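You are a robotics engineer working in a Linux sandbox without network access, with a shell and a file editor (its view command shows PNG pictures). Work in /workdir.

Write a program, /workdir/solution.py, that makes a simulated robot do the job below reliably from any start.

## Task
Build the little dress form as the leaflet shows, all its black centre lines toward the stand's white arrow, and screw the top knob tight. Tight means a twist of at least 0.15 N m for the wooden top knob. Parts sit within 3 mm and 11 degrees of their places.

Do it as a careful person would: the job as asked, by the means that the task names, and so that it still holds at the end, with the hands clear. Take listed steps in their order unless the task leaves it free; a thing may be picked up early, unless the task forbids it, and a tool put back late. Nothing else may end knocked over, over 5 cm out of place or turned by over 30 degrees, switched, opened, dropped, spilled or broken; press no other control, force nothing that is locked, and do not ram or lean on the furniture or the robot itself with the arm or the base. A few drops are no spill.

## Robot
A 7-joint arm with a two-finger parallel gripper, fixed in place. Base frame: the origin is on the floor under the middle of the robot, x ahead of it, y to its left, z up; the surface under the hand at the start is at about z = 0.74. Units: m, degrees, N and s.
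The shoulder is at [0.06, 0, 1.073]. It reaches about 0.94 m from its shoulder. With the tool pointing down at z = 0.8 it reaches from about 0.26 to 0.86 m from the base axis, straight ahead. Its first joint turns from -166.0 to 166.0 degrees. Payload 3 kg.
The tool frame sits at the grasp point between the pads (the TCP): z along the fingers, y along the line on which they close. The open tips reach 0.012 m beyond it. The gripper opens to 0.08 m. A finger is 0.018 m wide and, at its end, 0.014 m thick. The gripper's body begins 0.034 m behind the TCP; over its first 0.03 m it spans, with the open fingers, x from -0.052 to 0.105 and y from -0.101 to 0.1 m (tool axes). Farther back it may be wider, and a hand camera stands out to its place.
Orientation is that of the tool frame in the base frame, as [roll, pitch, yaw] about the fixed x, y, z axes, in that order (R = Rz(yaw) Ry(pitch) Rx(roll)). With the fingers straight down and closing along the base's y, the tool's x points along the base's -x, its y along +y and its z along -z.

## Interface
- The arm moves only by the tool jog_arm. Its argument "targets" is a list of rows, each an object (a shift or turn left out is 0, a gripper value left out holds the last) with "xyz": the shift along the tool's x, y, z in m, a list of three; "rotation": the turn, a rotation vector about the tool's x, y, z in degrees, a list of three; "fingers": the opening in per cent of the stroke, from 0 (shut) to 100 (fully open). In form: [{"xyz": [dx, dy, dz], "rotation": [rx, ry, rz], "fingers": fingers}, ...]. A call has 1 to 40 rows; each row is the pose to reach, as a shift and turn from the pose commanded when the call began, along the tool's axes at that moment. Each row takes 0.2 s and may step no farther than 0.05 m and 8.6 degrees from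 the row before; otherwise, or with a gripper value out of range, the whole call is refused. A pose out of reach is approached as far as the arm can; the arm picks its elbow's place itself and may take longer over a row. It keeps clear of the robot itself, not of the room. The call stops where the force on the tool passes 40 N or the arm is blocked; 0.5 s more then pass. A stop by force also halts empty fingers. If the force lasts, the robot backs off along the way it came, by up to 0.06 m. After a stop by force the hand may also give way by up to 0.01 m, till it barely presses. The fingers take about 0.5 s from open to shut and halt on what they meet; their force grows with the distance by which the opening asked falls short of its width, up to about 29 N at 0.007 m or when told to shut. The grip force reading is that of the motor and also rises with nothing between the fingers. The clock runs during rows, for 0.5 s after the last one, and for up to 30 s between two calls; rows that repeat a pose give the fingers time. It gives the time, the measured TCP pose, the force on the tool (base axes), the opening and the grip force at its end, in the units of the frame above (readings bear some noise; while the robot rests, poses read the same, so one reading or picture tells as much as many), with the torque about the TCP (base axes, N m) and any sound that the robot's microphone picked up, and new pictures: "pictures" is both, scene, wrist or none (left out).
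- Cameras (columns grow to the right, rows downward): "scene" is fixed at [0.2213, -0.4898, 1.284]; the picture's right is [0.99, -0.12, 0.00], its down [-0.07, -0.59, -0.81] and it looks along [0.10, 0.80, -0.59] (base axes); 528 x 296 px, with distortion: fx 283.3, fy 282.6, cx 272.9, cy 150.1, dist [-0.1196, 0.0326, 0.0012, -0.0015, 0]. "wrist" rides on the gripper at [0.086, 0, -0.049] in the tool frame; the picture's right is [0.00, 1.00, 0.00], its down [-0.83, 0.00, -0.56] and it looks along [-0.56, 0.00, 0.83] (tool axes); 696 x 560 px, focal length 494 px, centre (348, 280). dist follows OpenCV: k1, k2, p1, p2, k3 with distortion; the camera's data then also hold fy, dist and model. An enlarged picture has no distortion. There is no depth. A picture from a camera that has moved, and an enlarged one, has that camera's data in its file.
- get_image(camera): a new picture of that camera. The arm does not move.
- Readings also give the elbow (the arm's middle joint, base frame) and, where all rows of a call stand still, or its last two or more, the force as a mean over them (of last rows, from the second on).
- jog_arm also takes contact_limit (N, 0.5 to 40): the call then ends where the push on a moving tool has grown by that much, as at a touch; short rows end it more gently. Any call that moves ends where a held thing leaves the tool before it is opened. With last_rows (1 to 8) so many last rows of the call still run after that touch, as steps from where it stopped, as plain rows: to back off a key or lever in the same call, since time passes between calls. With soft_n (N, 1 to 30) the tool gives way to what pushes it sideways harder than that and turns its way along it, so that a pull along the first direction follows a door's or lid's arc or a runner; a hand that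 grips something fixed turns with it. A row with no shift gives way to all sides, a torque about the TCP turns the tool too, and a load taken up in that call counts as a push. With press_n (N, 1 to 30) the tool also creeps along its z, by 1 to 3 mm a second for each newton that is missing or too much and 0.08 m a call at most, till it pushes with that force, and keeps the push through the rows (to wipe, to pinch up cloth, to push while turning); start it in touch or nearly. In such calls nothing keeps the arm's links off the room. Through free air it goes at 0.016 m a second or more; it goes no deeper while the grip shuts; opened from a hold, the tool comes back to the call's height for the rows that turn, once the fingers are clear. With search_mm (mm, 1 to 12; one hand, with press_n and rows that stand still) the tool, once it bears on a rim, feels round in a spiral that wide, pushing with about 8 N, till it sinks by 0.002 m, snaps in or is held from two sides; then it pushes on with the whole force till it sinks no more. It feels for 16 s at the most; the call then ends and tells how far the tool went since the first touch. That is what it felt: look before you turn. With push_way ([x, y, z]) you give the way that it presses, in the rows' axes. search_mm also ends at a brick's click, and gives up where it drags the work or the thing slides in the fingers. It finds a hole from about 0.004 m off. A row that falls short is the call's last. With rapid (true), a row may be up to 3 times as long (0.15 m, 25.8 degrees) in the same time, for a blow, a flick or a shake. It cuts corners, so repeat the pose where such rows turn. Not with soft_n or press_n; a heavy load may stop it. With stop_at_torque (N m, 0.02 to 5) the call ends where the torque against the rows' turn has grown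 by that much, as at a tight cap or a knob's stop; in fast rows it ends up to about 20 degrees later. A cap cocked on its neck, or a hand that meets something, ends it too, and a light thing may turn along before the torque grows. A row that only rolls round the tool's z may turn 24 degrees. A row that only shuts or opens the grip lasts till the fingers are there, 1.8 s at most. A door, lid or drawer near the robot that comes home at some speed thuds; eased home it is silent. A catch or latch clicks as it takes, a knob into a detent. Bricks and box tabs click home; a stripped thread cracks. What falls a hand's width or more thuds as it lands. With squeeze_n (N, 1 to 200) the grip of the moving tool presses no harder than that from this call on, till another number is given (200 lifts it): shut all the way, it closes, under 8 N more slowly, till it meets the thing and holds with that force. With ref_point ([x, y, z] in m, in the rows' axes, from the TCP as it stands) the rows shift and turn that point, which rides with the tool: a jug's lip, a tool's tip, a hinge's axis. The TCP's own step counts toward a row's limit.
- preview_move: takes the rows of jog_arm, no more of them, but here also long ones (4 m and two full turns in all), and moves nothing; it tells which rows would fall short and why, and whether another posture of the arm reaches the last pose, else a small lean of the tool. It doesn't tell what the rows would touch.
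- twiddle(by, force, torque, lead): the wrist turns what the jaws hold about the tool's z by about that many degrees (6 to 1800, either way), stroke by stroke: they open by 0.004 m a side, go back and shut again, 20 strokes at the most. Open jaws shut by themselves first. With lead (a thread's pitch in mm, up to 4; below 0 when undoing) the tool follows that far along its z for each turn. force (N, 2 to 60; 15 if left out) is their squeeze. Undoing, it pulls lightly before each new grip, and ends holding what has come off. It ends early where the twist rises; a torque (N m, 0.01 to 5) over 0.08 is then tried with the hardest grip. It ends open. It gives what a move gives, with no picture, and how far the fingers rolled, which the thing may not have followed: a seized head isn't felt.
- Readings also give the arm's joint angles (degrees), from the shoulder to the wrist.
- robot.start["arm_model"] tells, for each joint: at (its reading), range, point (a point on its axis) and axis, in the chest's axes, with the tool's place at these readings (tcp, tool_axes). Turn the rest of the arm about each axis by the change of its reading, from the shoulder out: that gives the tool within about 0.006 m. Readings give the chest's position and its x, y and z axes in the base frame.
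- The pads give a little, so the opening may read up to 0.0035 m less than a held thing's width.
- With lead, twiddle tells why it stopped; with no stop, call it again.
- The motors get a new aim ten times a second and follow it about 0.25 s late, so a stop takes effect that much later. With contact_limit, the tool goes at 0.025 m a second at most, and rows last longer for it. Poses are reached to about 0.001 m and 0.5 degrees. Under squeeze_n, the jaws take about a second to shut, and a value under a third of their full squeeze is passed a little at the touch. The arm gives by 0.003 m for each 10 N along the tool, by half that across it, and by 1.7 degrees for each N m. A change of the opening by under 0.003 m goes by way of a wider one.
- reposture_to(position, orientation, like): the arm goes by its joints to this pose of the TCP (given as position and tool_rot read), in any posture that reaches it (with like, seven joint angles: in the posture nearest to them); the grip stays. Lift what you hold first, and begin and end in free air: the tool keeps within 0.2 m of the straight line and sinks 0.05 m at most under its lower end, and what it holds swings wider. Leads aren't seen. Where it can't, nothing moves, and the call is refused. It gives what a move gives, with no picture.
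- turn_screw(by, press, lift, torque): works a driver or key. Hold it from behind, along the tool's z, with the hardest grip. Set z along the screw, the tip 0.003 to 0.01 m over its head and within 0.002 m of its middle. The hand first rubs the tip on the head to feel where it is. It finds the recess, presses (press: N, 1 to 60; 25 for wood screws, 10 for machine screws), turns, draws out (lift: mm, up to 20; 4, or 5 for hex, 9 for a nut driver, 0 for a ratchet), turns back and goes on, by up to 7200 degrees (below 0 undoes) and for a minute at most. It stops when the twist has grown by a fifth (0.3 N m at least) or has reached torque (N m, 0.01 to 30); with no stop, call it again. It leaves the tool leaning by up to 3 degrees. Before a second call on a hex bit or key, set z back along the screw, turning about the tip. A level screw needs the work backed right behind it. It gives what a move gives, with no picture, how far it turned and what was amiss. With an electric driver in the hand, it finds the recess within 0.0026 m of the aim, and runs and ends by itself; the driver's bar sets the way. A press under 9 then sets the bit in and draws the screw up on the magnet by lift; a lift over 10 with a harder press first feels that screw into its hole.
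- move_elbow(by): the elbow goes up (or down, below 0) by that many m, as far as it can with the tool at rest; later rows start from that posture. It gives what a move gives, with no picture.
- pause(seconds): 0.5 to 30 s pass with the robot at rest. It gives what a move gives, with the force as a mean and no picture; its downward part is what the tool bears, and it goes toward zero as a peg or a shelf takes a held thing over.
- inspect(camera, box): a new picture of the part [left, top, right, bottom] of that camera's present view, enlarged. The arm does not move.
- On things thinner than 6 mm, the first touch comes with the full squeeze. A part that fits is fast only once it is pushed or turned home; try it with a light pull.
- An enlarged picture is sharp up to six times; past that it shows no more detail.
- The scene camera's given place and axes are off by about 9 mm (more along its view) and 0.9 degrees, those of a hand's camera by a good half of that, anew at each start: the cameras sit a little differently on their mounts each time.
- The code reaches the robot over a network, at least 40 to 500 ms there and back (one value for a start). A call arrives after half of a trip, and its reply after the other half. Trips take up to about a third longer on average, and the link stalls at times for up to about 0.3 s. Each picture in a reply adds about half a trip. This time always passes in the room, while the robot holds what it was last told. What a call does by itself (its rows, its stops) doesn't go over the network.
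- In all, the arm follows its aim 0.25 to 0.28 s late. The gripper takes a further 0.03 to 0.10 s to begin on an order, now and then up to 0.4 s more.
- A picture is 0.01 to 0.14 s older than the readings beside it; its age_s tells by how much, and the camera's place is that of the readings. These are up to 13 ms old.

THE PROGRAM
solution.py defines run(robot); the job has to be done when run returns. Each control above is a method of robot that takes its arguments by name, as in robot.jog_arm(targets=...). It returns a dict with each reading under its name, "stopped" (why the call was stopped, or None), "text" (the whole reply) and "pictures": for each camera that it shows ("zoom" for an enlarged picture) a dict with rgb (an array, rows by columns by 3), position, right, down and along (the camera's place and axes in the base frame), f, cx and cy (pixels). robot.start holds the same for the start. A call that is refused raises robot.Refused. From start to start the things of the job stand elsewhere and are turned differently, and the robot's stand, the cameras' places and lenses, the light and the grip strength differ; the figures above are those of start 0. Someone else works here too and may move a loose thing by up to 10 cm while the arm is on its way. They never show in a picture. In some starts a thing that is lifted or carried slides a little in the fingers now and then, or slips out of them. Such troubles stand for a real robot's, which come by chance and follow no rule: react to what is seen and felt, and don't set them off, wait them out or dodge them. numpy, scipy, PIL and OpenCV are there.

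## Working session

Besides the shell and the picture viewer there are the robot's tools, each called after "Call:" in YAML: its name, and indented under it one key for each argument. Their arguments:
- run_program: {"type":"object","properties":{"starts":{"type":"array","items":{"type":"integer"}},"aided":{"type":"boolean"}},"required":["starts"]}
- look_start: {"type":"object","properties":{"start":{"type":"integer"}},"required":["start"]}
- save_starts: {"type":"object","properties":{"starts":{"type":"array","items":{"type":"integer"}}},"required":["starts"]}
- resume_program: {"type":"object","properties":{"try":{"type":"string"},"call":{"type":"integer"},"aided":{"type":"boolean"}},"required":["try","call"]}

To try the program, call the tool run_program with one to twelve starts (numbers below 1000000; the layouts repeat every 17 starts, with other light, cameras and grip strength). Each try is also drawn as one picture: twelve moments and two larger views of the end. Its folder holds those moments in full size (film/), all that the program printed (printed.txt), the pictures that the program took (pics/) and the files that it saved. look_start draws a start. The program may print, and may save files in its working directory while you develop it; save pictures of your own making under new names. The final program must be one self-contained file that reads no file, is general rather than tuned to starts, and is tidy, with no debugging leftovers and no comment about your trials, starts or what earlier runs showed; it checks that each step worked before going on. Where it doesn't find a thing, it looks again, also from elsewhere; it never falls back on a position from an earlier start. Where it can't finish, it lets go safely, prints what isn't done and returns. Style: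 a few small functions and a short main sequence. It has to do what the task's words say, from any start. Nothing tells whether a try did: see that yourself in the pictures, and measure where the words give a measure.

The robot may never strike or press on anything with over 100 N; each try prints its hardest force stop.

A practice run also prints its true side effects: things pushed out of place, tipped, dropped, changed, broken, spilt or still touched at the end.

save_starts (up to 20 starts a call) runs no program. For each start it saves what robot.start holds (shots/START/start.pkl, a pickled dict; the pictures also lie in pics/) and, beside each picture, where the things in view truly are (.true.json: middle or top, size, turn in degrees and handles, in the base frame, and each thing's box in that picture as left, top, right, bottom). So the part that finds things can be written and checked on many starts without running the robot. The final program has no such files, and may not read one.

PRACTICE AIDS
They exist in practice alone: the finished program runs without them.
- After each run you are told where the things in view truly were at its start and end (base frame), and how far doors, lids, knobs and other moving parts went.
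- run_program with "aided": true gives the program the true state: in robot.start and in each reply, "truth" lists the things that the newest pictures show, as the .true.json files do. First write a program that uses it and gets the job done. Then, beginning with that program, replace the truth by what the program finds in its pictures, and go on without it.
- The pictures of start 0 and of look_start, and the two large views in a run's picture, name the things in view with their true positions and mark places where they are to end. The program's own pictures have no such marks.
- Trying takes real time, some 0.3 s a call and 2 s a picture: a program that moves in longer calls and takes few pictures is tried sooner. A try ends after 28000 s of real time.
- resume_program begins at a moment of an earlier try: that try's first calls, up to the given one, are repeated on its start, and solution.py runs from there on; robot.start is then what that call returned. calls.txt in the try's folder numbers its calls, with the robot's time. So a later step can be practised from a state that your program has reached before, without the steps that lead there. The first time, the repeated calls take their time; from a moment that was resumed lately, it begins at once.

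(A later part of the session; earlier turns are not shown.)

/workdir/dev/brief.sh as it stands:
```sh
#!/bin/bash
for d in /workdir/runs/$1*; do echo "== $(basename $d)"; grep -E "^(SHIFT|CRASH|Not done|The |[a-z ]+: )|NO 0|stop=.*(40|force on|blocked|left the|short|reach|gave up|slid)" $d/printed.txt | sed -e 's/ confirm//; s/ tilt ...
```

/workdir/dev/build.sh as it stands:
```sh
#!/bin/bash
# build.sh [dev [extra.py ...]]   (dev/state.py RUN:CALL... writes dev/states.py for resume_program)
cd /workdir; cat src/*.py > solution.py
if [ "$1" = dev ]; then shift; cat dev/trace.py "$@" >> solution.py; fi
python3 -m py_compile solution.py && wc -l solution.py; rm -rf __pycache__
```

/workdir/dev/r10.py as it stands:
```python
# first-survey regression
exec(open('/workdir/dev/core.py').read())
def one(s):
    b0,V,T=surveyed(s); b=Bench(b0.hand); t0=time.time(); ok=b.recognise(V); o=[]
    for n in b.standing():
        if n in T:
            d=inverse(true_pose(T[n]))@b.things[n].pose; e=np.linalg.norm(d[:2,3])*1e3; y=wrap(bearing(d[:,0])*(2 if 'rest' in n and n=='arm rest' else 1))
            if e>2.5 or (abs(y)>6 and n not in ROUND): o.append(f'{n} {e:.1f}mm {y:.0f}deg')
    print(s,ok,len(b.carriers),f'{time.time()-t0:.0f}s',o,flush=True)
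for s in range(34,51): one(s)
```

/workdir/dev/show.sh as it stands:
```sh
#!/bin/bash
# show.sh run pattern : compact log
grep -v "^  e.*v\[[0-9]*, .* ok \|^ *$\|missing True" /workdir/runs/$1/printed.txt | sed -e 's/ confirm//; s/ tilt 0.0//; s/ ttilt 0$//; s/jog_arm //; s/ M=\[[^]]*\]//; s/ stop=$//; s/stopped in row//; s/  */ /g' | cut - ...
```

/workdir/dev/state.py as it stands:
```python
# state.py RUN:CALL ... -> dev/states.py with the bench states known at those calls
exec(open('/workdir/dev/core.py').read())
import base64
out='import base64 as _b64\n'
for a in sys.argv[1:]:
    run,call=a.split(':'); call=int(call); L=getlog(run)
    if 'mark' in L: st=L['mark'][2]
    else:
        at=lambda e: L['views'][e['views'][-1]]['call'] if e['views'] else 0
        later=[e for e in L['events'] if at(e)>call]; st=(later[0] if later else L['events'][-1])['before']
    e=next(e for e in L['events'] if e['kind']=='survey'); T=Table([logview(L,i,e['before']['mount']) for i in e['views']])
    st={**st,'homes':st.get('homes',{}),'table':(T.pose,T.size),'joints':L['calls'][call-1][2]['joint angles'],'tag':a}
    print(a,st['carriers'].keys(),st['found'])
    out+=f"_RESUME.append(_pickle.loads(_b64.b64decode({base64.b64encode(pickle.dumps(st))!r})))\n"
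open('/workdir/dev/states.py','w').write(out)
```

```bash
cd /workdir && pkill -f r10.py; cat /tmp/r10.txt; time python3 dev/n4.py 2>&1 | cut -c1-260; cp -r src dev/src_v6; dev/build.sh dev
```

```text
34 True 4 48s []
35 True 4 39s []
36 True 4 43s []
37 True 4 39s []
38 True 4 32s []
35 L1 44s [stand 20mm turn 0 lean 0 lift 0.012 @25s] bra:-35s92/8 hip:-22s69/12 wai:-8s42/5 rib:-22/12 [chest 130mm turn 0 lean -42 lift 0 @32s] che:-8s43/12 sho:0s22/12 nec:0/12 ste:0/12 kno:0/12 fir:8h180/8 [arm rest 100mm turn -20 lean -22 lift 0.012 @40s] 
34 L0 54s [stand 60mm turn 0 lean 0 lift 0.012 @50s] bra:-35s92/12 hip:-22s69/12 [waist 0mm turn 45 lean 0 lift 0.012 @52s] wai:-22s37/12 rib:-22/12 che:-22/12 sho:-22/5 nec:0/12 ste:-8/12 kno:0/12 fir:8h180/8 sec:8h165/5
36 L2 16s [stand 130mm turn 0 lean -8 lift 0.012 @11s] bra:-35s92/12 hip:-22s69/12 wai:0s46/5 rib:-22/12 che:0s44/12 sho:0s22/12 nec:0/12 ste:0/12 [knob 20mm turn 0 lean -8 lift 0.012 @15s] kno:0/12 fir:8h180/8 sec:8h180/8
37 L3 8s bra:-35s92/12 hip:-22s69/12 wai:-22s37/12 rib:-22/12 che:-22/12 [shoulder 20mm turn 0 lean 0 lift 0 @7s] sho:-8s21/12 nec:0/12 ste:0/12 kno:0/12 fir:8h180/8 sec:8h180/8
38 L4 3s bra:-35s92/8 hip:-22s69/12 wai:-22s37/12 rib:-22/12 che:-22/12 sho:-8s21/12 nec:0/12 ste:0/12 kno:0/12 fir:8h180/8 sec:8h180/8
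40 L6 6s bra:-35s92/12 hip:-15s72/8 wai:-15s40/8 rib:-28/12 che:0s44/12 sho:0s22/12 nec:0/12 ste:0/12 kno:0/12 [arm rest 20mm turn -0 lean 0 lift 0.012 @6s] fir:8h180/8 sec:8h180/8
41 L7 18s [stand 40mm turn 0 lean 0 lift 0.012 @12s] bra:-35s92/12 hip:-22s69/12 wai:-28s35/12 rib:-22/12 che:0s44/12 sho:0s22/12 nec:0/12 ste:-28/5 kno:0/12 fir:8h180/8 [arm rest 0mm turn -20 lean 0 lift 0.012 @17s] sec:8h180/8
39 L5 29s bra:-35s92/12 hip:-8s74/5 [waist 40mm turn 0 lean -15 lift 0 @16s] wai:-42s32/8 rib:0s76/12 che:0s44/12 [shoulder 20mm turn 0 lean 0 lift 0 @19s] sho:0s22/12 nec:0/12 ste:0/12 [knob 20mm turn -0 lean -8 lift 0.012 @22s] kno:0/12 fir:8h180/8 [arm rest
43 L9 14s bra:-35s92/12 hip:-22s69/12 wai:-22s37/12 rib:-22/12 che:22s42/5 [shoulder 40mm turn 0 lean 0 lift 0 @11s] sho:-8s21/8 nec:0/12 ste:0/12 kno:0/12 fir:8h180/8 [arm rest 20mm turn -20 lean 0 lift 0.012 @14s] sec:8h180/8
42 L8 23s [stand 330mm turn 0 lean 15 lift 0.028 @11s] bra:-35s92/12 hip:-22s69/12 [waist 0mm turn 90 lean -22 lift 0.012 @12s] wai:-8s42/5 rib:-22/12 che:0s44/12 sho:0s22/12 nec:0/12 [ring rest 60mm turn 0 lean -15 lift 0 @18s] ste:-8/12 kno:0/12 fir:15h180/8
45 L11 8s bra:-35s92/8 hip:-8s74/5 [waist 40mm turn -45 lean -8 lift 0.012 @6s] wai:-8s42/5 rib:0s76/12 che:-22/12 sho:0s22/12 nec:0/12 ste:0/12 kno:0/12 fir:8h180/8 sec:8h180/8
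46 L12 4s bra:-35s92/8 hip:-22s69/12 wai:-22s37/12 rib:-22/12 che:-22/12 sho:0s22/8 nec:8/12 ste:0/12 kno:0/12 fir:-28h0/5 sec:8h180/8
44 L10 21s bra:-35s92/12 hip:-22s69/12 wai:-22s37/12 rib:-22/12 che:-22/12 sho:0s22/12 nec:0/12 ste:0/12 [knob 60mm turn -0 lean -35 lift 0.012 @15s] kno:0/8 [arm rest 40mm turn 20 lean 8 lift 0.012 @20s] fir:8h165/5 sec:15h165/8 [arm rest 20mm turn -20 lean -
47 L13 6s bra:-35s92/12 hip:-22s69/12 wai:-22s37/12 rib:-22/12 che:8s43/8 sho:0s22/12 nec:0/12 ste:0/12 kno:0/12 fir:8h165/5 [arm rest 0mm turn -20 lean 0 lift 0.012 @5s] sec:-28h0/5
49 L15 7s bra:-35s92/12 hip:-22s69/12 wai:-22s37/12 rib:-22/12 che:-22/12 [shoulder 20mm turn -0 lean 0 lift 0 @6s] sho:-8s21/8 nec:0/12 ste:0/12 kno:0/12 fir:8h180/8 sec:8h180/8
48 L14 11s bra:-35s92/12 hip:-22s69/12 [waist 20mm turn 0 lean 0 lift 0 @7s] wai:-22s37/12 rib:0s76/12 che:-22/12 sho:0s22/12 nec:0/12 ste:-8/12 kno:0/12 [arm rest 0mm turn 20 lean 0 lift 0.012 @9s] fir:15h165/8 [arm rest 0mm turn -20 lean 0 lift 0.012 @11s] s
50 L16 15s [ring rest 20mm turn -0 lean 0 lift 0 @12s] bra:-35s92/8 hip:-22s69/12 wai:-22s37/12 rib:-22/12 che:-22/12 sho:0s22/12 nec:0/12 ste:0/12 kno:0/12 fir:8h180/5 sec:-28h0/5
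1904 solution.py
real	2m32.467s
user	4m20.416s
sys	0m0.324s
```

Call:
run_program:
  starts: [170,171,172,173,174,175,176,177,178,179,180,186]
  aided: false

```text
start 170: the program ran to its end; ended at 1273 s after 482 calls; force stops 0; side effects: none; picture: runs/048_start170/film.png
truly, at the start (base frame, m): form stand middle [0.352, 0.226, 0.864], turned 20.0 degrees; brass seat ring middle [0.578, 0.187, 0.751], turned 129.0 degrees; hip section middle [0.341, 0.42, 0.758], turned -126.0 degrees; waist section middle [0.496, 0.074, 0.756], turned 51.0 degrees; rib section middle [0.197, 0.374, 0.754], turned -42.0 degrees; chest section middle [0.674, -0.053, 0.756], turned -64.0 degrees; shoulder section middle [0.495, 0.336, 0.755], turned 92.0 degrees; neck section middle [0.437, 0.451, 0.75], turned -36.0 degrees; steel neck ring middle [0.623, 0.133, 0.751], turned 129.0 degrees; padded arm middle [0.732, 0.202, 0.835], turned -48.0 degrees; padded arm middle [0.691, 0.248, 0.835], turned 132.0 degrees; wooden top knob middle [0.205, 0.529, 0.755], turned 86.0 degrees; dress form leaflet middle [0.427, 0.667, 0.873], turned -45.0 degrees; red rubber spring middle [0.099, 0.778, 0.762], turned -45.0 degrees
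truly, at the end (base frame, m): form stand middle [0.411, 0.235, 0.864], turned 22.0 degrees; hip section middle [0.411, 0.235, 0.814], turned 23.0 degrees; waist section middle [0.411, 0.235, 0.848], turned 19.0 degrees; rib section middle [0.411, 0.235, 0.878], turned 21.0 degrees; chest section middle [0.411, 0.235, 0.908], turned 20.0 degrees; shoulder section middle [0.411, 0.235, 0.938], turned 20.0 degrees; neck section middle [0.411, 0.235, 0.963], turned 19.0 degrees; steel neck ring middle [0.411, 0.234, 0.976], turned -13.0 degrees; padded arm middle [0.357, 0.215, 0.884], turned -159.0 degrees; padded arm middle [0.465, 0.254, 0.884], turned 20.0 degrees; wooden top knob middle [0.411, 0.235, 0.995], turned 167.0 degrees; ring rest middle [0.599, 0.162, 0.744], turned -51.0 degrees; arm rest middle [0.711, 0.225, 0.82], turned -48.0 degrees

start 171: the program ran to its end; ended at 1417 s after 552 calls; force stops 0; side effects: none; picture: runs/048_start171/film.png
truly, at the start (base frame, m): form stand middle [0.553, 0.4, 0.864], turned 44.0 degrees; brass seat ring middle [0.694, 0.312, 0.751], turned 121.0 degrees; hip section middle [0.286, 0.654, 0.758], turned -77.0 degrees; waist section middle [0.604, 0.227, 0.756], turned 59.0 degrees; rib section middle [0.53, 0.577, 0.754], turned 48.0 degrees; chest section middle [0.678, 0.48, 0.756], turned 32.0 degrees; shoulder section middle [0.403, 0.474, 0.755], turned 163.0 degrees; neck section middle [0.448, 0.607, 0.75], turned 62.0 degrees; steel neck ring middle [0.73, 0.252, 0.751], turned 121.0 degrees; padded arm middle [0.864, 0.272, 0.835], turned -33.0 degrees; padded arm middle [0.812, 0.306, 0.835], turned 147.0 degrees; wooden top knob middle [0.297, 0.523, 0.755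], turned -164.0 degrees
truly, at the end (base frame, m): form stand middle [0.544, 0.381, 0.864], turned 44.0 degrees; hip section middle [0.544, 0.381, 0.814], turned 43.0 degrees; waist section middle [0.544, 0.381, 0.848], turned 43.0 degrees; rib section middle [0.544, 0.381, 0.878], turned 43.0 degrees; chest section middle [0.544, 0.381, 0.907], turned 42.0 degrees; shoulder section middle [0.544, 0.381, 0.938], turned 42.0 degrees; neck section middle [0.544, 0.381, 0.963], turned 41.0 degrees; steel neck ring middle [0.544, 0.381, 0.976], turned -111.0 degrees; padded arm middle [0.502, 0.342, 0.884], turned -138.0 degrees; padded arm middle [0.587, 0.419, 0.884], turned 42.0 degrees; wooden top knob middle [0.544, 0.381, 0.995], turned -95.0 degrees; ring rest middle [0.711, 0.284, 0.744], turned -59.0 degrees; arm rest middle [0.818, 0.275, 0.82], turned -33.0 degrees

start 172: the program ran to its end; ended at 1372 s after 559 calls; force stops 0; side effects: none; picture: runs/048_start172/film.png
truly, at the start (base frame, m): form stand middle [0.657, 0.527, 0.864], turned 60.0 degrees; brass seat ring middle [0.494, 0.268, 0.751], turned 142.0 degrees; hip section middle [0.298, 0.507, 0.758], turned 119.0 degrees; waist section middle [0.417, 0.41, 0.756], turned -56.0 degrees; rib section middle [0.295, 0.722, 0.754], turned -159.0 degrees; chest section middle [0.57, 0.127, 0.756], turned -126.0 degrees; shoulder section middle [0.449, 0.578, 0.755], turned 116.0 degrees; neck section middle [0.141, 0.667, 0.75], turned 82.0 degrees; steel neck ring middle [0.55, 0.225, 0.751], turned 142.0 degrees; padded arm middle [0.735, 0.206, 0.835], turned -59.0 degrees; padded arm middle [0.703, 0.26, 0.835], turned 121.0 degrees; wooden top knob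 middle [0.477, 0.35, 0.755], turned -153.0 degrees; ring rest middle [0.52, 0.249, 0.744], turned -38.0 degrees
truly, at the end (base frame, m): form stand middle [0.561, 0.446, 0.864], turned 59.0 degrees; hip section middle [0.561, 0.446, 0.814], turned 58.0 degrees; waist section middle [0.561, 0.446, 0.848], turned 57.0 degrees; rib section middle [0.561, 0.446, 0.878], turned 57.0 degrees; chest section middle [0.561, 0.446, 0.908], turned 57.0 degrees; shoulder section middle [0.561, 0.446, 0.938], turned 56.0 degrees; neck section middle [0.561, 0.446, 0.963], turned 54.0 degrees; steel neck ring middle [0.561, 0.446, 0.976], turned -37.0 degrees; padded arm middle [0.529, 0.398, 0.884], turned -123.0 degrees; padded arm middle [0.593, 0.493, 0.884], turned 56.0 degrees; wooden top knob middle [0.561, 0.446, 0.995], turned 170.0 degrees; ring rest middle [0.52, 0.249, 0.744], turned -38.0 degrees; arm rest middle [0.719, 0.233, 0.82], turned -59.0 degrees; dress form leaflet middle [0.498, 0.809, 0.873], turned -45.0 degrees

start 173: the program ran to its end; ended at 1317 s after 539 calls; force stops 0; side effects: none; picture: runs/048_start173/film.png
truly, at the start (base frame, m): form stand middle [0.48, 0.41, 0.864], turned 41.0 degrees; brass seat ring middle [0.455, 0.252, 0.751], turned 135.0 degrees; hip section middle [0.391, 0.187, 0.758], turned -64.0 degrees; waist section middle [0.528, 0.044, 0.756], turned 7.0 degrees; rib section middle [0.302, 0.356, 0.754], turned -30.0 degrees; chest section middle [0.661, 0.155, 0.756], turned -85.0 degrees; shoulder section middle [0.372, 0.487, 0.755], turned 56.0 degrees; neck section middle [0.149, 0.645, 0.75], turned -66.0 degrees; steel neck ring middle [0.505, 0.203, 0.751], turned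 135.0 degrees; padded arm middle [0.741, 0.232, 0.835], turned -47.0 degrees; padded arm middle [0.699, 0.277, 0.835], turned 133.0 degrees; wooden top knob middle [0.147, 0.459, 0.755], turned -71.0 degrees; ring rest middle [0.478, 0.229, 0.744], turned -45.0 degrees
truly, at the end (base frame, m): form stand middle [0.48, 0.409, 0.864], turned 40.0 degrees; hip section middle [0.479, 0.41, 0.814], turned 37.0 degrees; waist section middle [0.48, 0.409, 0.848], turned 38.0 degrees; rib section middle [0.479, 0.41, 0.878], turned 37.0 degrees; chest section middle [0.479, 0.409, 0.908], turned 37.0 degrees; shoulder section middle [0.48, 0.41, 0.938], turned 37.0 degrees; neck section middle [0.48, 0.409, 0.963], turned 35.0 degrees; steel neck ring middle [0.479, 0.41, 0.976], turned -28.0 degrees; padded arm middle [0.434, 0.375, 0.884], turned -143.0 degrees; padded arm middle [0.526, 0.444, 0.884], turned 37.0 degrees; wooden top knob middle [0.48, 0.409, 0.995], turned -143.0 degrees; ring rest middle [0.478, 0.229, 0.744], turned -45.0 degrees; arm rest middle [0.72, 0.255, 0.82], turned -47.0 degrees; dress form leaflet middle [0.409, 0.755, 0.873], turned -43.0 degrees

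start 174: the program ran to its end; ended at 850 s after 337 calls; force stops 0; side effects: none; picture: runs/048_start174/film.png
truly, at the start (base frame, m): form stand middle [0.153, 0.466, 0.864], turned 35.0 degrees; brass seat ring middle [0.354, 0.445, 0.751], turned 158.0 degrees; hip section middle [-0.033, 0.511, 0.758], turned -135.0 degrees; waist section middle [0.553, 0.316, 0.756], turned 180.0 degrees; rib section middle [-0.161, 0.527, 0.754], turned -118.0 degrees; chest section middle [0.6, 0.422, 0.756], turned 66.0 degrees; shoulder section middle [0.299, 0.67, 0.755], turned 48.0 degrees; neck section middle [0.009, 0.402, 0.75], turned 45.0 degrees; steel neck ring middle [0.419, 0.419, 0.751], turned 158.0 degrees; padded arm middle [0.498, 0.57, 0.835], turned -6.0 degrees; padded arm middle [0.436, 0.577, 0.835], turned 174.0 degrees; wooden top knob middle [0.449, 0.328, 0.755], turned 49.0 degrees; ring rest middle [0.384, 0.433, 0.744], turned -22.0 degrees; arm rest middle [0.467, 0.573, 0.82], turned -6.0 degrees
truly, at the end (base frame, m): form stand middle [0.151, 0.468, 0.864], turned 37.0 degrees; brass seat ring middle [0.151, 0.468, 0.967], turned 30.0 degrees; hip section middle [-0.033, 0.511, 0.758], turned -135.0 degrees; waist section middle [0.553, 0.316, 0.756], turned 180.0 degrees; rib section middle [-0.161, 0.527, 0.754], turned -118.0 degrees; chest section middle [0.6, 0.422, 0.756], turned 66.0 degrees; shoulder section middle [0.299, 0.67, 0.755], turned 48.0 degrees; neck section middle [0.009, 0.402, 0.75], turned 45.0 degrees; steel neck ring middle [0.419, 0.419, 0.751], turned 158.0 degrees; padded arm middle [0.498, 0.57, 0.835], turned -6.0 degrees; padded arm middle [0.436, 0.577, 0.835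], turned 174.0 degrees; wooden top knob middle [0.449, 0.328, 0.755], turned 49.0 degrees; dress form leaflet middle [-0.023, 0.719, 0.873], turned 1.0 degrees

start 175: the program ran to its end; ended at 1516 s after 614 calls; force stops 0; side effects: none; picture: runs/048_start175/film.png
truly, at the start (base frame, m): form stand middle [0.496, 0.479, 0.864], turned -108.0 degrees; brass seat ring middle [0.589, 0.28, 0.751], turned 163.0 degrees; hip section middle [0.275, 0.435, 0.758], turned 70.0 degrees; waist section middle [0.688, 0.45, 0.756], turned 73.0 degrees; rib section middle [0.269, 0.626, 0.754], turned 74.0 degrees; chest section middle [0.714, 0.122, 0.756], turned 144.0 degrees; shoulder section middle [0.397, 0.649, 0.755], turned -38.0 degrees; neck section middle [0.141, 0.61, 0.75], turned -27.0 degrees; steel neck ring middle [0.656, 0.259, 0.751], turned 163.0 degrees; padded arm middle [0.829, 0.343, 0.835], turned -18.0 degrees; padded arm middle [0.77, 0.363, 0.835], turned 162.0 degrees; wooden top knob middle [0.252, 0.784, 0.755], turned 35.0 degrees; ring rest middle [0.62, 0.27, 0.744], turned -17.0 degrees
truly, at the end (base frame, m): form stand middle [0.496, 0.478, 0.864], turned -108.0 degrees; hip section middle [0.496, 0.478, 0.814], turned -106.0 degrees; waist section middle [0.496, 0.478, 0.848], turned -109.0 degrees; rib section middle [0.496, 0.478, 0.878], turned -109.0 degrees; chest section middle [0.496, 0.478, 0.908], turned -110.0 degrees; shoulder section middle [0.496, 0.479, 0.938], turned -110.0 degrees; neck section middle [0.496, 0.478, 0.963], turned -112.0 degrees; steel neck ring middle [0.496, 0.479, 0.976], turned -23.0 degrees; padded arm middle [0.516, 0.533, 0.884], turned 70.0 degrees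; padded arm middle [0.476, 0.425, 0.884], turned -110.0 degrees; wooden top knob middle [0.496, 0.478, 0.995], turned 113.0 degrees; dress form leaflet middle [0.489, 0.798, 0.873], turned -42.0 degrees; ring rest middle [0.62, 0.27, 0.744], turned -17.0 degrees; arm rest middle [0.781, 0.345, 0.82], turned -18.0 degrees

start 176: the program ran to its end; ended at 988 s after 418 calls; force stops 0; side effects: none; picture: runs/048_start176/film.png
truly, at the start (base frame, m): form stand middle [0.555, 0.48, 0.864], turned -116.0 degrees; brass seat ring middle [0.505, 0.279, 0.751], turned 115.0 degrees; hip section middle [0.354, 0.464, 0.758], turned 142.0 degrees; waist section middle [0.32, 0.341, 0.756], turned 122.0 degrees; rib section middle [0.142, 0.646, 0.754], turned -92.0 degrees; chest section middle [0.747, 0.18, 0.756], turned 101.0 degrees; shoulder section middle [0.367, 0.579, 0.755], turned -45.0 degrees; neck section middle [0.297, 0.664, 0.75], turned 138.0 degrees; steel neck ring middle [0.534, 0.215, 0.751], turned 115.0 degrees; padded arm middle [0.698, 0.352, 0.835], turned -59.0 degrees; padded arm middle [0.666, 0.405, 0.835], turned 121.0 degrees; wooden top knob middle [0.385, 0.284, 0.755], turned -99.0 degrees; ring rest middle [0.519, 0.25, 0.744], turned -65.0 degrees
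truly, at the end (base frame, m): form stand middle [0.555, 0.48, 0.864], turned -116.0 degrees; hip section middle [0.555, 0.48, 0.814], turned -118.0 degrees; waist section middle [0.555, 0.48, 0.848], turned -118.0 degrees; rib section middle [0.555, 0.48, 0.878], turned -118.0 degrees; chest section middle [0.555, 0.48, 0.908], turned -119.0 degrees; shoulder section middle [0.555, 0.48, 0.938], turned -119.0 degrees; neck section middle [0.555, 0.48, 0.963], turned -121.0 degrees; steel neck ring middle [0.554, 0.48, 0.976], turned -34.0 degrees; padded arm middle [0.583, 0.53, 0.884], turned 61.0 degrees; padded arm middle [0.527, 0.429, 0.884], turned -119.0 degrees; wooden top knob middle [0.555, 0.48, 0.995], turned -168.0 degrees; arm rest middle [0.701, 0.367, 0.82], turned -58.0 degrees; ring rest middle [0.519, 0.25, 0.744], turned -65.0 degrees

start 177: the program ran to its end; ended at 1397 s after 539 calls; force stops 0; side effects: none; picture: runs/048_start177/film.png
truly, at the start (base frame, m): form stand middle [0.472, 0.108, 0.864], turned -156.0 degrees; brass seat ring middle [0.591, 0.221, 0.751], turned 125.0 degrees; hip section middle [0.335, 0.365, 0.758], turned 176.0 degrees; waist section middle [0.607, 0.019, 0.756], turned -31.0 degrees; rib section middle [0.511, 0.334, 0.754], turned -103.0 degrees; chest section middle [0.783, 0.081, 0.756], turned -154.0 degrees; shoulder section middle [0.374, 0.512, 0.755], turned -114.0 degrees; neck section middle [0.313, 0.255, 0.75], turned -2.0 degrees; steel neck ring middle [0.631, 0.163, 0.751], turned 125.0 degrees; padded arm middle [0.793, 0.226, 0.835], turned -15.0 degrees; padded arm middle [0.733, 0.243, 0.835], turned 165.0 degrees; wooden top knob middle [0.223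, 0.393, 0.755], turned -128.0 degrees
truly, at the end (base frame, m): form stand middle [0.49, 0.148, 0.864], turned -155.0 degrees; hip section middle [0.49, 0.148, 0.814], turned -155.0 degrees; waist section middle [0.49, 0.149, 0.848], turned -154.0 degrees; rib section middle [0.49, 0.148, 0.878], turned -159.0 degrees; chest section middle [0.49, 0.148, 0.908], turned -156.0 degrees; shoulder section middle [0.49, 0.148, 0.938], turned -157.0 degrees; neck section middle [0.49, 0.148, 0.963], turned -159.0 degrees; steel neck ring middle [0.49, 0.148, 0.976], turned -10.0 degrees; padded arm middle [0.543, 0.171, 0.884], turned 23.0 degrees; padded arm middle [0.438, 0.125, 0.884], turned -157.0 degrees; wooden top knob middle [0.49, 0.148, 0.995], turned 86.0 degrees; ring rest middle [0.609, 0.194, 0.744], turned -55.0 degrees; arm rest middle [0.763, 0.236, 0.82], turned -34.0 degrees

start 178: the program ran to its end; ended at 1634 s after 689 calls; force stops 0; side effects: none; picture: runs/048_start178/film.png
truly, at the start (base frame, m): form stand middle [0.775, 0.421, 0.864], turned 49.0 degrees; brass seat ring middle [0.658, 0.338, 0.751], turned 143.0 degrees; hip section middle [0.3, 0.403, 0.758], turned -171.0 degrees; waist section middle [0.618, 0.069, 0.756], turned 77.0 degrees; rib section middle [0.498, 0.36, 0.754], turned -168.0 degrees; chest section middle [0.846, 0.077, 0.756], turned -38.0 degrees; shoulder section middle [0.426, 0.531, 0.755], turned -155.0 degrees; neck section middle [0.399, 0.294, 0.75], turned 90.0 degrees; steel neck ring middle [0.714, 0.295, 0.751], turned 143.0 degrees; padded arm middle [0.815, 0.221, 0.835], turned -36.0 degrees; padded arm middle [0.765, 0.257, 0.835], turned 144.0 degrees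; wooden top knob middle [0.577, 0.447, 0.755], turned 174.0 degrees
truly, at the end (base frame, m): form stand middle [0.54, 0.181, 0.864], turned 47.0 degrees; hip section middle [0.54, 0.181, 0.814], turned 47.0 degrees; waist section middle [0.54, 0.182, 0.848], turned 45.0 degrees; rib section middle [0.54, 0.181, 0.878], turned 45.0 degrees; chest section middle [0.54, 0.181, 0.908], turned 44.0 degrees; shoulder section middle [0.54, 0.181, 0.938], turned 45.0 degrees; neck section middle [0.54, 0.181, 0.963], turned 44.0 degrees; steel neck ring middle [0.54, 0.182, 0.976], turned -107.0 degrees; padded arm middle [0.499, 0.141, 0.884], turned -135.0 degrees; padded arm middle [0.581, 0.222, 0.884], turned 45.0 degrees; wooden top knob middle [0.54, 0.181, 0.995], turned 168.0 degrees; arm rest middle [0.789, 0.24, 0.82], turned -55.0 degrees; ring rest middle [0.686, 0.357, 0.744], turned -37.0 degrees

start 179: the program ran to its end; ended at 1599 s after 631 calls; force stops 0; side effects: none; picture: runs/048_start179/film.png
truly, at the start (base frame, m): form stand middle [0.537, 0.347, 0.864], turned 56.0 degrees; brass seat ring middle [0.489, 0.159, 0.751], turned 115.0 degrees; hip section middle [0.393, 0.24, 0.758], turned 5.0 degrees; waist section middle [0.652, -0.016, 0.756], turned -102.0 degrees; rib section middle [0.136, 0.486, 0.754], turned 60.0 degrees; chest section middle [0.707, 0.125, 0.756], turned 0.0 degrees; shoulder section middle [0.463, 0.501, 0.755], turned -47.0 degrees; neck section middle [0.313, 0.443, 0.75], turned -136.0 degrees; steel neck ring middle [0.518, 0.095, 0.751], turned 115.0 degrees; padded arm middle [0.801, 0.23, 0.835], turned -8.0 degrees; padded arm middle [0.74, 0.239, 0.835], turned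 172.0 degrees; wooden top knob middle [0.447, 0.067, 0.755], turned -41.0 degrees; ring rest middle [0.502, 0.129, 0.744], turned -65.0 degrees
truly, at the end (base frame, m): form stand middle [0.537, 0.347, 0.864], turned 57.0 degrees; hip section middle [0.537, 0.347, 0.814], turned 56.0 degrees; waist section middle [0.537, 0.347, 0.848], turned 56.0 degrees; rib section middle [0.537, 0.347, 0.878], turned 57.0 degrees; chest section middle [0.537, 0.347, 0.908], turned 54.0 degrees; shoulder section middle [0.537, 0.347, 0.938], turned 55.0 degrees; neck section middle [0.537, 0.347, 0.963], turned 54.0 degrees; steel neck ring middle [0.537, 0.347, 0.976], turned -41.0 degrees; padded arm middle [0.504, 0.3, 0.884], turned -125.0 degrees; padded arm middle [0.57, 0.394, 0.884], turned 55.0 degrees; wooden top knob middle [0.537, 0.347, 0.995], turned 70.0 degrees; arm rest middle [0.751, 0.228, 0.82], turned -28.0 degrees; dress form leaflet middle [0.51, 0.656, 0.873], turned -46.0 degrees; ring rest middle [0.502, 0.129, 0.744], turned -65.0 degrees

start 180: the program ran to its end; ended at 1887 s after 738 calls; force stops 0; side effects: none; picture: runs/048_start180/film.png
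truly, at the start (base frame, m): form stand middle [0.653, 0.442, 0.864], turned 141.0 degrees; brass seat ring middle [0.646, 0.261, 0.751], turned 133.0 degrees; hip section middle [0.386, 0.407, 0.758], turned 175.0 degrees; waist section middle [0.524, 0.316, 0.756], turned 166.0 degrees; rib section middle [0.255, 0.655, 0.754], turned 73.0 degrees; chest section middle [0.574, 0.176, 0.756], turned 17.0 degrees; shoulder section middle [0.347, 0.557, 0.755], turned -173.0 degrees; neck section middle [0.253, 0.456, 0.75], turned -42.0 degrees; steel neck ring middle [0.694, 0.209, 0.751], turned 133.0 degrees; padded arm middle [0.816, 0.304, 0.835], turned -82.0 degrees; padded arm middle [0.808, 0.365, 0.835], turned 98.0 degrees; wooden top knob middle [0.582, 0.522, 0.755], turned 29.0 degrees; thick washer middle [0.086, 0.666, 0.755], turned -45.0 degrees; thick washer middle [0.126, 0.706, 0.755], turned -45.0 degrees; washer rest middle [0.106, 0.686, 0.748], turned -45.0 degrees; black thumb nut middle [0.078, 0.757, 0.747], turned 135.0 degrees
truly, at the end (base frame, m): form stand middle [0.648, 0.444, 0.864], turned 141.0 degrees; hip section middle [0.648, 0.444, 0.814], turned 139.0 degrees; waist section middle [0.648, 0.444, 0.848], turned 139.0 degrees; rib section middle [0.649, 0.444, 0.878], turned 139.0 degrees; chest section middle [0.648, 0.444, 0.908], turned 139.0 degrees; shoulder section middle [0.648, 0.444, 0.938], turned 140.0 degrees; neck section middle [0.648, 0.444, 0.963], turned 138.0 degrees; steel neck ring middle [0.648, 0.444, 0.976], turned -20.0 degrees; padded arm middle [0.692, 0.406, 0.884], turned -40.0 degrees; padded arm middle [0.605, 0.481, 0.884], turned 140.0 degrees; wooden top knob middle [0.648, 0.444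, 0.995], turned 69.0 degrees; arm rest middle [0.791, 0.303, 0.82], turned -63.0 degrees; ring rest middle [0.668, 0.237, 0.744], turned -47.0 degrees; dress form leaflet middle [0.532, 0.753, 0.873], turned -45.0 degrees

start 186: the program ran to its end; ended at 1355 s after 554 calls; force stops 0; side effects: none; picture: runs/048_start186/film.png
truly, at the start (base frame, m): form stand middle [0.456, 0.276, 0.864], turned -82.0 degrees; brass seat ring middle [0.549, 0.145, 0.751], turned 129.0 degrees; hip section middle [0.293, 0.333, 0.758], turned -123.0 degrees; waist section middle [0.515, 0.024, 0.756], turned -104.0 degrees; rib section middle [0.325, 0.459, 0.754], turned 125.0 degrees; chest section middle [0.675, -0.028, 0.756], turned 171.0 degrees; shoulder section middle [0.13, 0.457, 0.755], turned 16.0 degrees; neck section middle [0.229, 0.419, 0.75], turned 180.0 degrees; steel neck ring middle [0.594, 0.091, 0.751], turned 129.0 degrees; padded arm middle [0.649, 0.184, 0.835], turned -72.0 degrees; padded arm middle [0.63, 0.243, 0.835], turned 108.0 degrees; wooden top knob middle [0.312, 0.225, 0.755], turned 83.0 degrees; arm rest middle [0.64, 0.213, 0.82], turned -72.0 degrees; ring rest middle [0.57, 0.12, 0.744], turned -51.0 degrees
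truly, at the end (base frame, m): form stand middle [0.455, 0.276, 0.864], turned -81.0 degrees; hip section middle [0.455, 0.275, 0.814], turned -82.0 degrees; waist section middle [0.455, 0.276, 0.848], turned -79.0 degrees; rib section middle [0.455, 0.276, 0.878], turned -81.0 degrees; chest section middle [0.455, 0.276, 0.908], turned -84.0 degrees; shoulder section middle [0.455, 0.276, 0.938], turned -84.0 degrees; neck section middle [0.455, 0.276, 0.963], turned -85.0 degrees; steel neck ring middle [0.455, 0.276, 0.976], turned -117.0 degrees; padded arm middle [0.449, 0.333, 0.884], turned 96.0 degrees; padded arm middle [0.462, 0.219, 0.884], turned -84.0 degrees; wooden top knob middle [0.455, 0.276, 0.995], turned 148.0 degrees; arm rest middle [0.64, 0.213, 0.82], turned -72.0 degrees; dress form leaflet middle [0.462, 0.588, 0.873], turned -49.0 degrees; ring rest middle [0.59, 0.115, 0.744], turned -50.0 degrees
```

```bash
cd /workdir; W=150 dev/brief.sh 048 | grep -v "NO 0" | grep -v "^SHIFTED"; dev/show.sh 048_start174 | head -70
```

```text
== 048_start170
SHIFT stand (352.1,225.8,740.0) yaw -69.7 -> (411.6,233.9,740.0) yaw -69.7 tilt 0.0 lift 0.012 lean 0
SHIFT waist (495.6,74.1,740.0) yaw -38.9 -> (495.6,74.1,740.0) yaw 6.1 tilt 0.0 lift 0.012 lean 0
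The dress form is built.
== 048_start171
SHIFT stand (552.6,400.5,740.0) yaw -46.3 -> (545.5,381.8,740.0) yaw -46.3 tilt 0.0 lift 0.012 lean 0
SHIFT chest (677.8,479.5,740.0) yaw -58.3 -> (557.4,528.6,740.0) yaw -58.3 tilt 0.0 lift 0 lean 42
SHIFT arm rest (838.5,288.9,740.0) yaw 146.7 -> (796.8,198.0,740.0) yaw 126.7 tilt 0.0 lift 0.012 lean 22
SHIFT arm rest (797.3,196.7,740.0) yaw 126.7 -> (818.1,274.0,740.0) yaw 146.7 tilt 0.0 lift 0.012 lean 8
The dress form is built.
== 048_start172
SHIFT stand (657.5,527.2,740.0) yaw -31.2 -> (560.0,441.2,740.0) yaw -31.2 tilt 0.0 lift 0.012 lean 8
hip: the hip is no longer where it was
 #224 t=546 {} p=[282.4, 717.7, 925.2] F=[-0.5, 0.7, 2.3] gap=0.0002 j7=-104.0 stop= 9: the held thing left the tool
rib: it slipped out of the fingers
SHIFT knob (477.8,350.2,740.0) yaw -9.2 -> (462.5,337.4,740.0) yaw -9.2 tilt 0.0 lift 0.012 lean 8
The dress form is built.
== 048_start173
hip: the hip is no longer where it was
chest: the stand is no longer where it was
SHIFT shoulder (371.8,487.1,740.0) yaw -33.8 -> (372.7,507.1,740.0) yaw -33.8 tilt 0.0 lift 0 lean 0
The dress form is built.
== 048_start174
 #37 t=110 {} p=[358.6, 441.4, 1009.8] F=[-1.6, -1.9, 2.9] gap=0.0001 j7=51.1 thud stop= 12: the held thing left the tool
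brass ring: it slipped out of the fingers
 #81 t=200 {} p=[362.3, 452.0, 905.9] F=[-0.4, -0.4, 3.0] gap=0.0001 j7=49.0 stop= 8: the held thing left the tool
brass ring: it slipped out of the fingers
brass ring: the brass ring is no longer where it was
 #173 t=409 {} p=[143.5, 464.2, 1010.5] F=[0.1, 0.0, -1.0] gap=0.0 j7=-57.0 stop= 2: the held thing left the tool
brass ring: it slipped out of the fingers
brass ring: it, or the stand, is not to be seen
brass ring: it, or the stand, is not to be seen
brass ring: it, or the stand, is not to be seen
Not done: fitting the brass ring, fitting the hip, fitting the waist, fitting the rib, fitting the chest, fitting the shoulder, fitting the neck, fitt
== 048_start175
SHIFT waist (687.6,450.0,740.0) yaw -16.8 -> (651.2,466.5,740.0) yaw -16.8 tilt 0.0 lift 0 lean 15
SHIFT shoulder (396.9,649.0,740.0) yaw -128.2 -> (387.7,631.3,740.0) yaw -128.2 tilt 0.0 lift 0 lean 0
SHIFT knob (250.9,783.5,740.0) yaw -85.3 -> (246.2,764.1,740.0) yaw -85.3 tilt 0.0 lift 0.012 lean 8
SHIFT arm rest (799.0,353.1,740.0) yaw 162.1 -> (744.9,327.3,740.0) yaw 142.1 tilt 0.0 lift 0.012 lean 15
SHIFT arm rest (744.9,326.9,740.0) yaw 142.9 -> (781.0,344.2,740.0) yaw 162.1 tilt 0.0 lift 0.012 lean 8
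The dress form is built.
== 048_start176
SHIFT arm rest (681.9,378.5,740.0) yaw 121.2 -> (699.4,368.9,740.0) yaw 121.2 tilt 0.0 lift 0.012 lean 0
The dress form is built.
== 048_start177
SHIFT stand (471.8,107.7,740.0) yaw 114.5 -> (482.4,146.3,740.0) yaw 114.5 tilt 0.0 lift 0.012 lean 0
waist: the waist is no longer where it was
SHIFT arm rest (762.9,234.6,740.0) yaw 165.3 -> (762.9,234.6,740.0) yaw 145.3 tilt 0.0 lift 0.012 lean 0
The dress form is built.
== 048_start178
SHIFT stand (775.8,421.3,740.0) yaw -41.9 -> (544.4,186.0,740.0) yaw -41.9 tilt 0.0 lift 0.028 lean 15
SHIFT waist (618.4,68.6,740.0) yaw -13.4 -> (618.4,68.6,740.0) yaw 76.6 tilt 0.0 lift 0.012 lean 22
rib: the stand is no longer where it was
SHIFT ring rest (683.6,318.0,740.0) yaw -37.1 -> (686.7,378.0,740.0) yaw -37.1 tilt 0.0 lift 0 lean 15
steel ring: the fingers met something on their way to the ring rest
SHIFT ring rest (683.7,318.0,740.0) yaw -36.9 -> (685.8,358.0,740.0) yaw -36.9 tilt 0.0 lift 0 lean 15
SHIFT arm rest (789.7,238.9,740.0) yaw 144.8 -> (789.7,238.9,740.0) yaw 124.8 tilt 0.0 lift 0.012 lean 0
The dress form is built.
== 048_start179
hip: it does not go onto the post
 #167 t=412 {} p=[648.0, -29.9, 931.2] F=[0.6, 0.0, 0.8] gap=0.0001 j7=68.7 stop= 8: the held thing left the tool
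waist: it slipped out of the fingers
SHIFT shoulder (462.8,501.6,740.0) yaw -137.5 -> (437.7,470.4,740.0) yaw -137.5 tilt 0.0 lift 0 lean 0
SHIFT shoulder (452.3,488.6,740.0) yaw -136.9 -> (427.3,457.4,740.0) yaw -136.9 tilt 0.0 lift 0 lean 0
SHIFT arm rest (770.2,234.7,740.0) yaw 172.5 -> (751.2,228.5,740.0) yaw 152.5 tilt 0.0 lift 0.012 lean 0
The dress form is built.
== 048_start180
 #66 t=158 {} p=[546.8, 448.7, 1075.0] F=[1.8, -1.4, -3.4] gap=0.0 j7=-90.3 thud stop= 8: the held thing left the tool
hip: it slipped out of the fingers
 #183 t=441 {} p=[257.8, 669.1, 901.2] F=[0.6, 0.9, 2.8] gap=0.0 j7=-1.1 stop= 8: the held thing left the tool
rib: it slipped out of the fingers
 #297 t=723 {} p=[347.0, 555.0, 994.4] F=[-0.3, 0.2, 3.4] gap=0.0 j7=-122.2 thud stop= 11: the held thing left the tool
shoulder: it slipped out of the fingers
shoulder: it had fallen over and has been turned
shoulder: the shoulder is no longer where it was
SHIFT knob (582.5,521.4,740.0) yaw 50.2 -> (524.6,537.0,740.0) yaw 50.2 tilt 0.0 lift 0.012 lean 42
SHIFT arm rest (812.2,334.3,740.0) yaw 98.1 -> (788.7,302.0,740.0) yaw 118.1 tilt 0.0 lift 0.012 lean 10
The dress form is built.
== 048_start186
SHIFT ring rest (570.0,120.0,740.0) yaw -50.4 -> (589.2,114.2,740.0) yaw -50.4 tilt 0.0 lift 0 lean 0
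chest: the stand is no longer where it was
chest: the stand is no longer where it was
The dress form is built.
 mount [-1.69 -3.52 0.28] [0.09 0.1 0.24] 8 views [0.66]
 mount [-1.73 -3.48 -0.77] [0.01 0.1 0.25] 8 views [0.75, 0.63, 0.79, 0.82, 0.8, 0.7, 0.72, 0.76, 0.67, 0.8]
 e5 survey 36s table (783.5,245.6,740.0) yaw 89.2 [0.59 1.2 ]
FIT brass ring lean -35 heading 0 need 0.008 slide 92
 e6 #31 brass ring v[8] ok 0.54 (353.7,445.2,748.0) yaw -21.9 step [-0.4 0.3 0. ] [0. 0. 0.]
 #34 t=105 {'contact_limit': 4} p=[359.2, 444.2, 763.5] F=[-0.8, 0.4, 0.3] gap=0.0609 j7=33.6 
 #36 t=107 {} p=[358.8, 443.1, 760.0] F=[0.1, 0.1, -0.2] gap=0.0441 j7=33.0 
 #37 t=110 {} p=[358.6, 441.4, 1009.8] F=[-1.6, -1.9, 2.9] gap=0.0001 j7=51.1 thud stop= 12: the held thing left the tool
brass ring: it slipped out of the fingers
 e21 #62 brass ring v[14, 15, 16] NO 0.10 (153.4,465.7,795.6) yaw -54.7 step [ 0. -0. 5.6] [ 0. 0. -0.]
 mount [-1.62 -3.74 -0.91] [-0.03 0.09 0.3 ] 8 views [0.74, 0.6, 0.75, 0.82, 0.81, 0.71, 0.72, 0.76, 0.67, 0.78]
 e24 survey 7s table (783.5,245.6,740.0) yaw 89.2 [0.59 1.231]
FIT brass ring lean -35 heading 0 need 0.008 slide 92
 e25 #69 brass ring v[17] ok 0.55 (356.8,454.0,748.0) yaw -22.3 step [-0.3 0.3 0. ] [0. 0. 0.]
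 #77 t=194 {'contact_limit': 4} p=[362.3, 453.1, 761.9] F=[0.2, 0.4, 0.5] gap=0.0614 j7=43.1 
 #80 t=198 {} p=[361.2, 451.8, 759.9] F=[0.6, -0.5, 0.2] gap=0.0442 j7=42.8 
 #81 t=200 {} p=[362.3, 452.0, 905.9] F=[-0.4, -0.4, 3.0] gap=0.0001 j7=49.0 stop= 8: the held thing left the tool
brass ring: it slipped out of the fingers
 e40 #108 brass ring v[23, 24, 25] NO 0.10 (153.2,465.7,795.9) yaw -54.8 step [-0. -0. 5.9] [ 0. 0. -0.]
 mount [-1.85 -4.45 -1. ] [-0.1 0.1 0.31] 8 views [0.75, 0.62, 0.77, 0.83, 0.8, 0.61, 0.73, 0.77, 0.68, 0.78]
 e43 survey 7s table (783.5,247.3,740.0) yaw 89.4 [0.59 1.23]
FIT brass ring lean -35 heading -180 need 0.008 slide 92
 e44 #112 brass ring v[26] NO 0.31 (359.8,458.7,748.0) yaw -22.2 step [2.2 4.2 0. ] [ 0. 0. -0.]
brass ring: the brass ring is no longer where it was
 mount [-1.31 -3.64 -0.97] [-0.01 0.05 0.37] 8 views [0.75, 0.62, 0.78, 0.83, 0.81, 0.64, 0.72, 0.77, 0.68, 0.8]
 e59 survey 5s table (783.4,245.6,740.0) yaw 89.2 [0.59 1.231]
FIT brass ring lean -35 heading -45 need 0.005 slide 92
 e60 #146 brass ring v[35] ok 0.44 (358.2,460.9,748.0) yaw -22.3 step [-0.8 -0.5 0. ] [ 0. 0. -0.]
 #152 t=359 {'contact_limit': 4} p=[360.5, 455.2, 761.9] F=[0.4, -0.4, 0.4] gap=0.0609 j7=40.8 
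 #154 t=362 {} p=[360.2, 456.2, 759.9] F=[-1.0, 0.5, -0.1] gap=0.0426 j7=40.6 
 e61 #162 brass ring v[36] ok 0.41 (150.3,464.5,1009.0) yaw -144.3 tilt 13.3 step [ 0.1 -0.1 0.4] [ 0. -0. 0.]
 e62 #162 stand v[36] ok 0.66 (152.9,465.4,740.0) yaw -54.6 step [-0.1 -0.5 0. ] [0. 0. 0.4]
 #169 t=386 {'contact_limit': 3} p=[148.9, 466.4, 984.7] F=[-1.0, -0.7, 1.1] gap=0.0426 j7=-55.4 stop= 2: contact
 #170 t=390 {'press_n': 4, 'search_mm': 4} p=[149.0, 466.5, 977.6] F=[-0.3, 0.5, 0.3] gap=0.0426 j7=-54.5 stop= 3: it sank and bears again, or is held from two sides
 #171 t=391 {'contact_limit': 3} p=[148.9, 466.5, 977.1] F=[-0.5, 1.4, -0.9] gap=0.0426 j7=-54.5 stop= 1: contact
 #172 t=408 {'press_n': 4, 'search_mm': 4} p=[144.2, 465.1, 976.9] F=[4.8, 2.5, 3.3] gap=0.0426 j7=-53.1 
 #173 t=409 {} p=[143.5, 464.2, 1010.5] F=[0.1, 0.0, -1.0] gap=0.0 j7=-57.0 stop= 2: the held thing left the tool
brass ring: it slipped out of the fingers
 e64 #201 stand v[42, 43, 44] NO 0.50 (151.1,467.9,740.0) yaw -53.0 step [-3.1 -0.6 0. ] [0. 0. 2.]
 e77 #201 brass ring v[42, 43, 44] NO 0.10 (150.9,467.9,795.2) yaw -52.9 step [-0. -0. 5.2] [ 0. 0. -0.]
 e79 #201 brass ring v[42, 43, 44] NO 0.26 (360.8,439.6,748.0) yaw -21.9 step [ 8. -2.1 0. ] [0. 0. 0.]
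STRAY brass ring False (354.2,444.5,748.0) yaw -21.9 mid [354. 445. 753.]
STRAY brass ring False (354.2,444.5,748.0) yaw -21.9 mid [354. 445. 753.]
 missing False
 e84 #212 brass ring v[46, 47, 48] NO 0.10 (150.9,468.1,795.2) yaw -52.8 step [ 0. -0. 5.2] [0. 0. 0.]
 e86 #212 brass ring v[46, 47, 48] NO 0.26 (360.7,439.1,748.0) yaw -21.9 step [ 8.1 -2.6 0. ] [ 0. 0. -0.]
STRAY brass ring False (354.1,444.5,748.0) yaw -21.9 mid [354. 445. 753.]
STRAY brass ring False (354.1,444.5,748.0) yaw -21.9 mid [354. 445. 753.]
 missing False
 e91 #223 brass ring v[49, 50, 51] NO 0.10 (150.8,468.0,792.4) yaw -52.6 step [-0. -0. 2.4] [ 0. 0. -0.]
 e93 #223 brass ring v[49, 50, 51] NO 0.20 (362.1,442.4,748.0) yaw -21.8 step [8.2 1.1 0. ] [ 0. 0. -0.]
STRAY brass ring False (354.1,444.5,748.0) yaw -21.8 mid [354. 444. 753.]
STRAY brass ring False (354.1,444.5,748.0) yaw -21.8 mid [354. 444. 753.]
 missing False
 mount [-1.79 -3.78 -0.78] [-0.04 0.1 0.29] 18 views [0.75, 0.52, 0.77, 0.8, 0.75, 0.76, 0.72, 0.76, 0.67, 0.76]
 e94 survey 38s table (787.4,234.6,740.0) yaw 88.8 [0.599 1.395]
brass ring: it, or the stand, is not to be seen
 e109 #259 brass ring v[60, 61, 62] NO 0.10 (151.0,467.8,794.9) yaw -52.7 step [ 0. -0. 4.9] [ 0. 0. -0.]
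 e111 #259 brass ring v[60, 61, 62] NO 0.26 (360.9,440.4,748.0) yaw -21.9 step [ 8. -1.3 0. ] [0. 0. 0.]
STRAY brass ring False (353.9,444.6,748.0) yaw -21.9 mid [354. 445. 753.]
STRAY brass ring False (353.9,444.6,748.0) yaw -21.9 mid [354. 445. 753.]
 missing False
 e116 #270 brass ring v[64, 65, 66] NO 0.10 (151.1,468.0,795.7) yaw -52.9 step [0. 0. 5.7] [0. 0. 0.]
 e118 #270 brass ring v[64, 65, 66] NO 0.25 (360.6,439.8,748.0) yaw -22.0 step [ 8. -2. 0.] [0. 0. 0.]
STRAY brass ring False (354.0,444.7,748.0) yaw -22.0 mid [354. 445. 753.]
STRAY brass ring False (354.0,444.7,748.0) yaw -22.0 mid [354. 445. 753.]
 missing False
 e123 #281 brass ring v[67, 68, 69] NO 0.10 (151.2,467.9,800.3) yaw -52.8 step [ 0.1 0.1 10.3] [0. 0. 0.]
 e125 #281 brass ring v[67, 68, 69] NO 0.22 (361.3,441.5,748.0) yaw -22.1 step [ 8. -0.3 0. ] [ 0. 0. -0.]
STRAY brass ring False (354.1,444.8,748.0) yaw -22.1 mid [354. 445. 753.]
```

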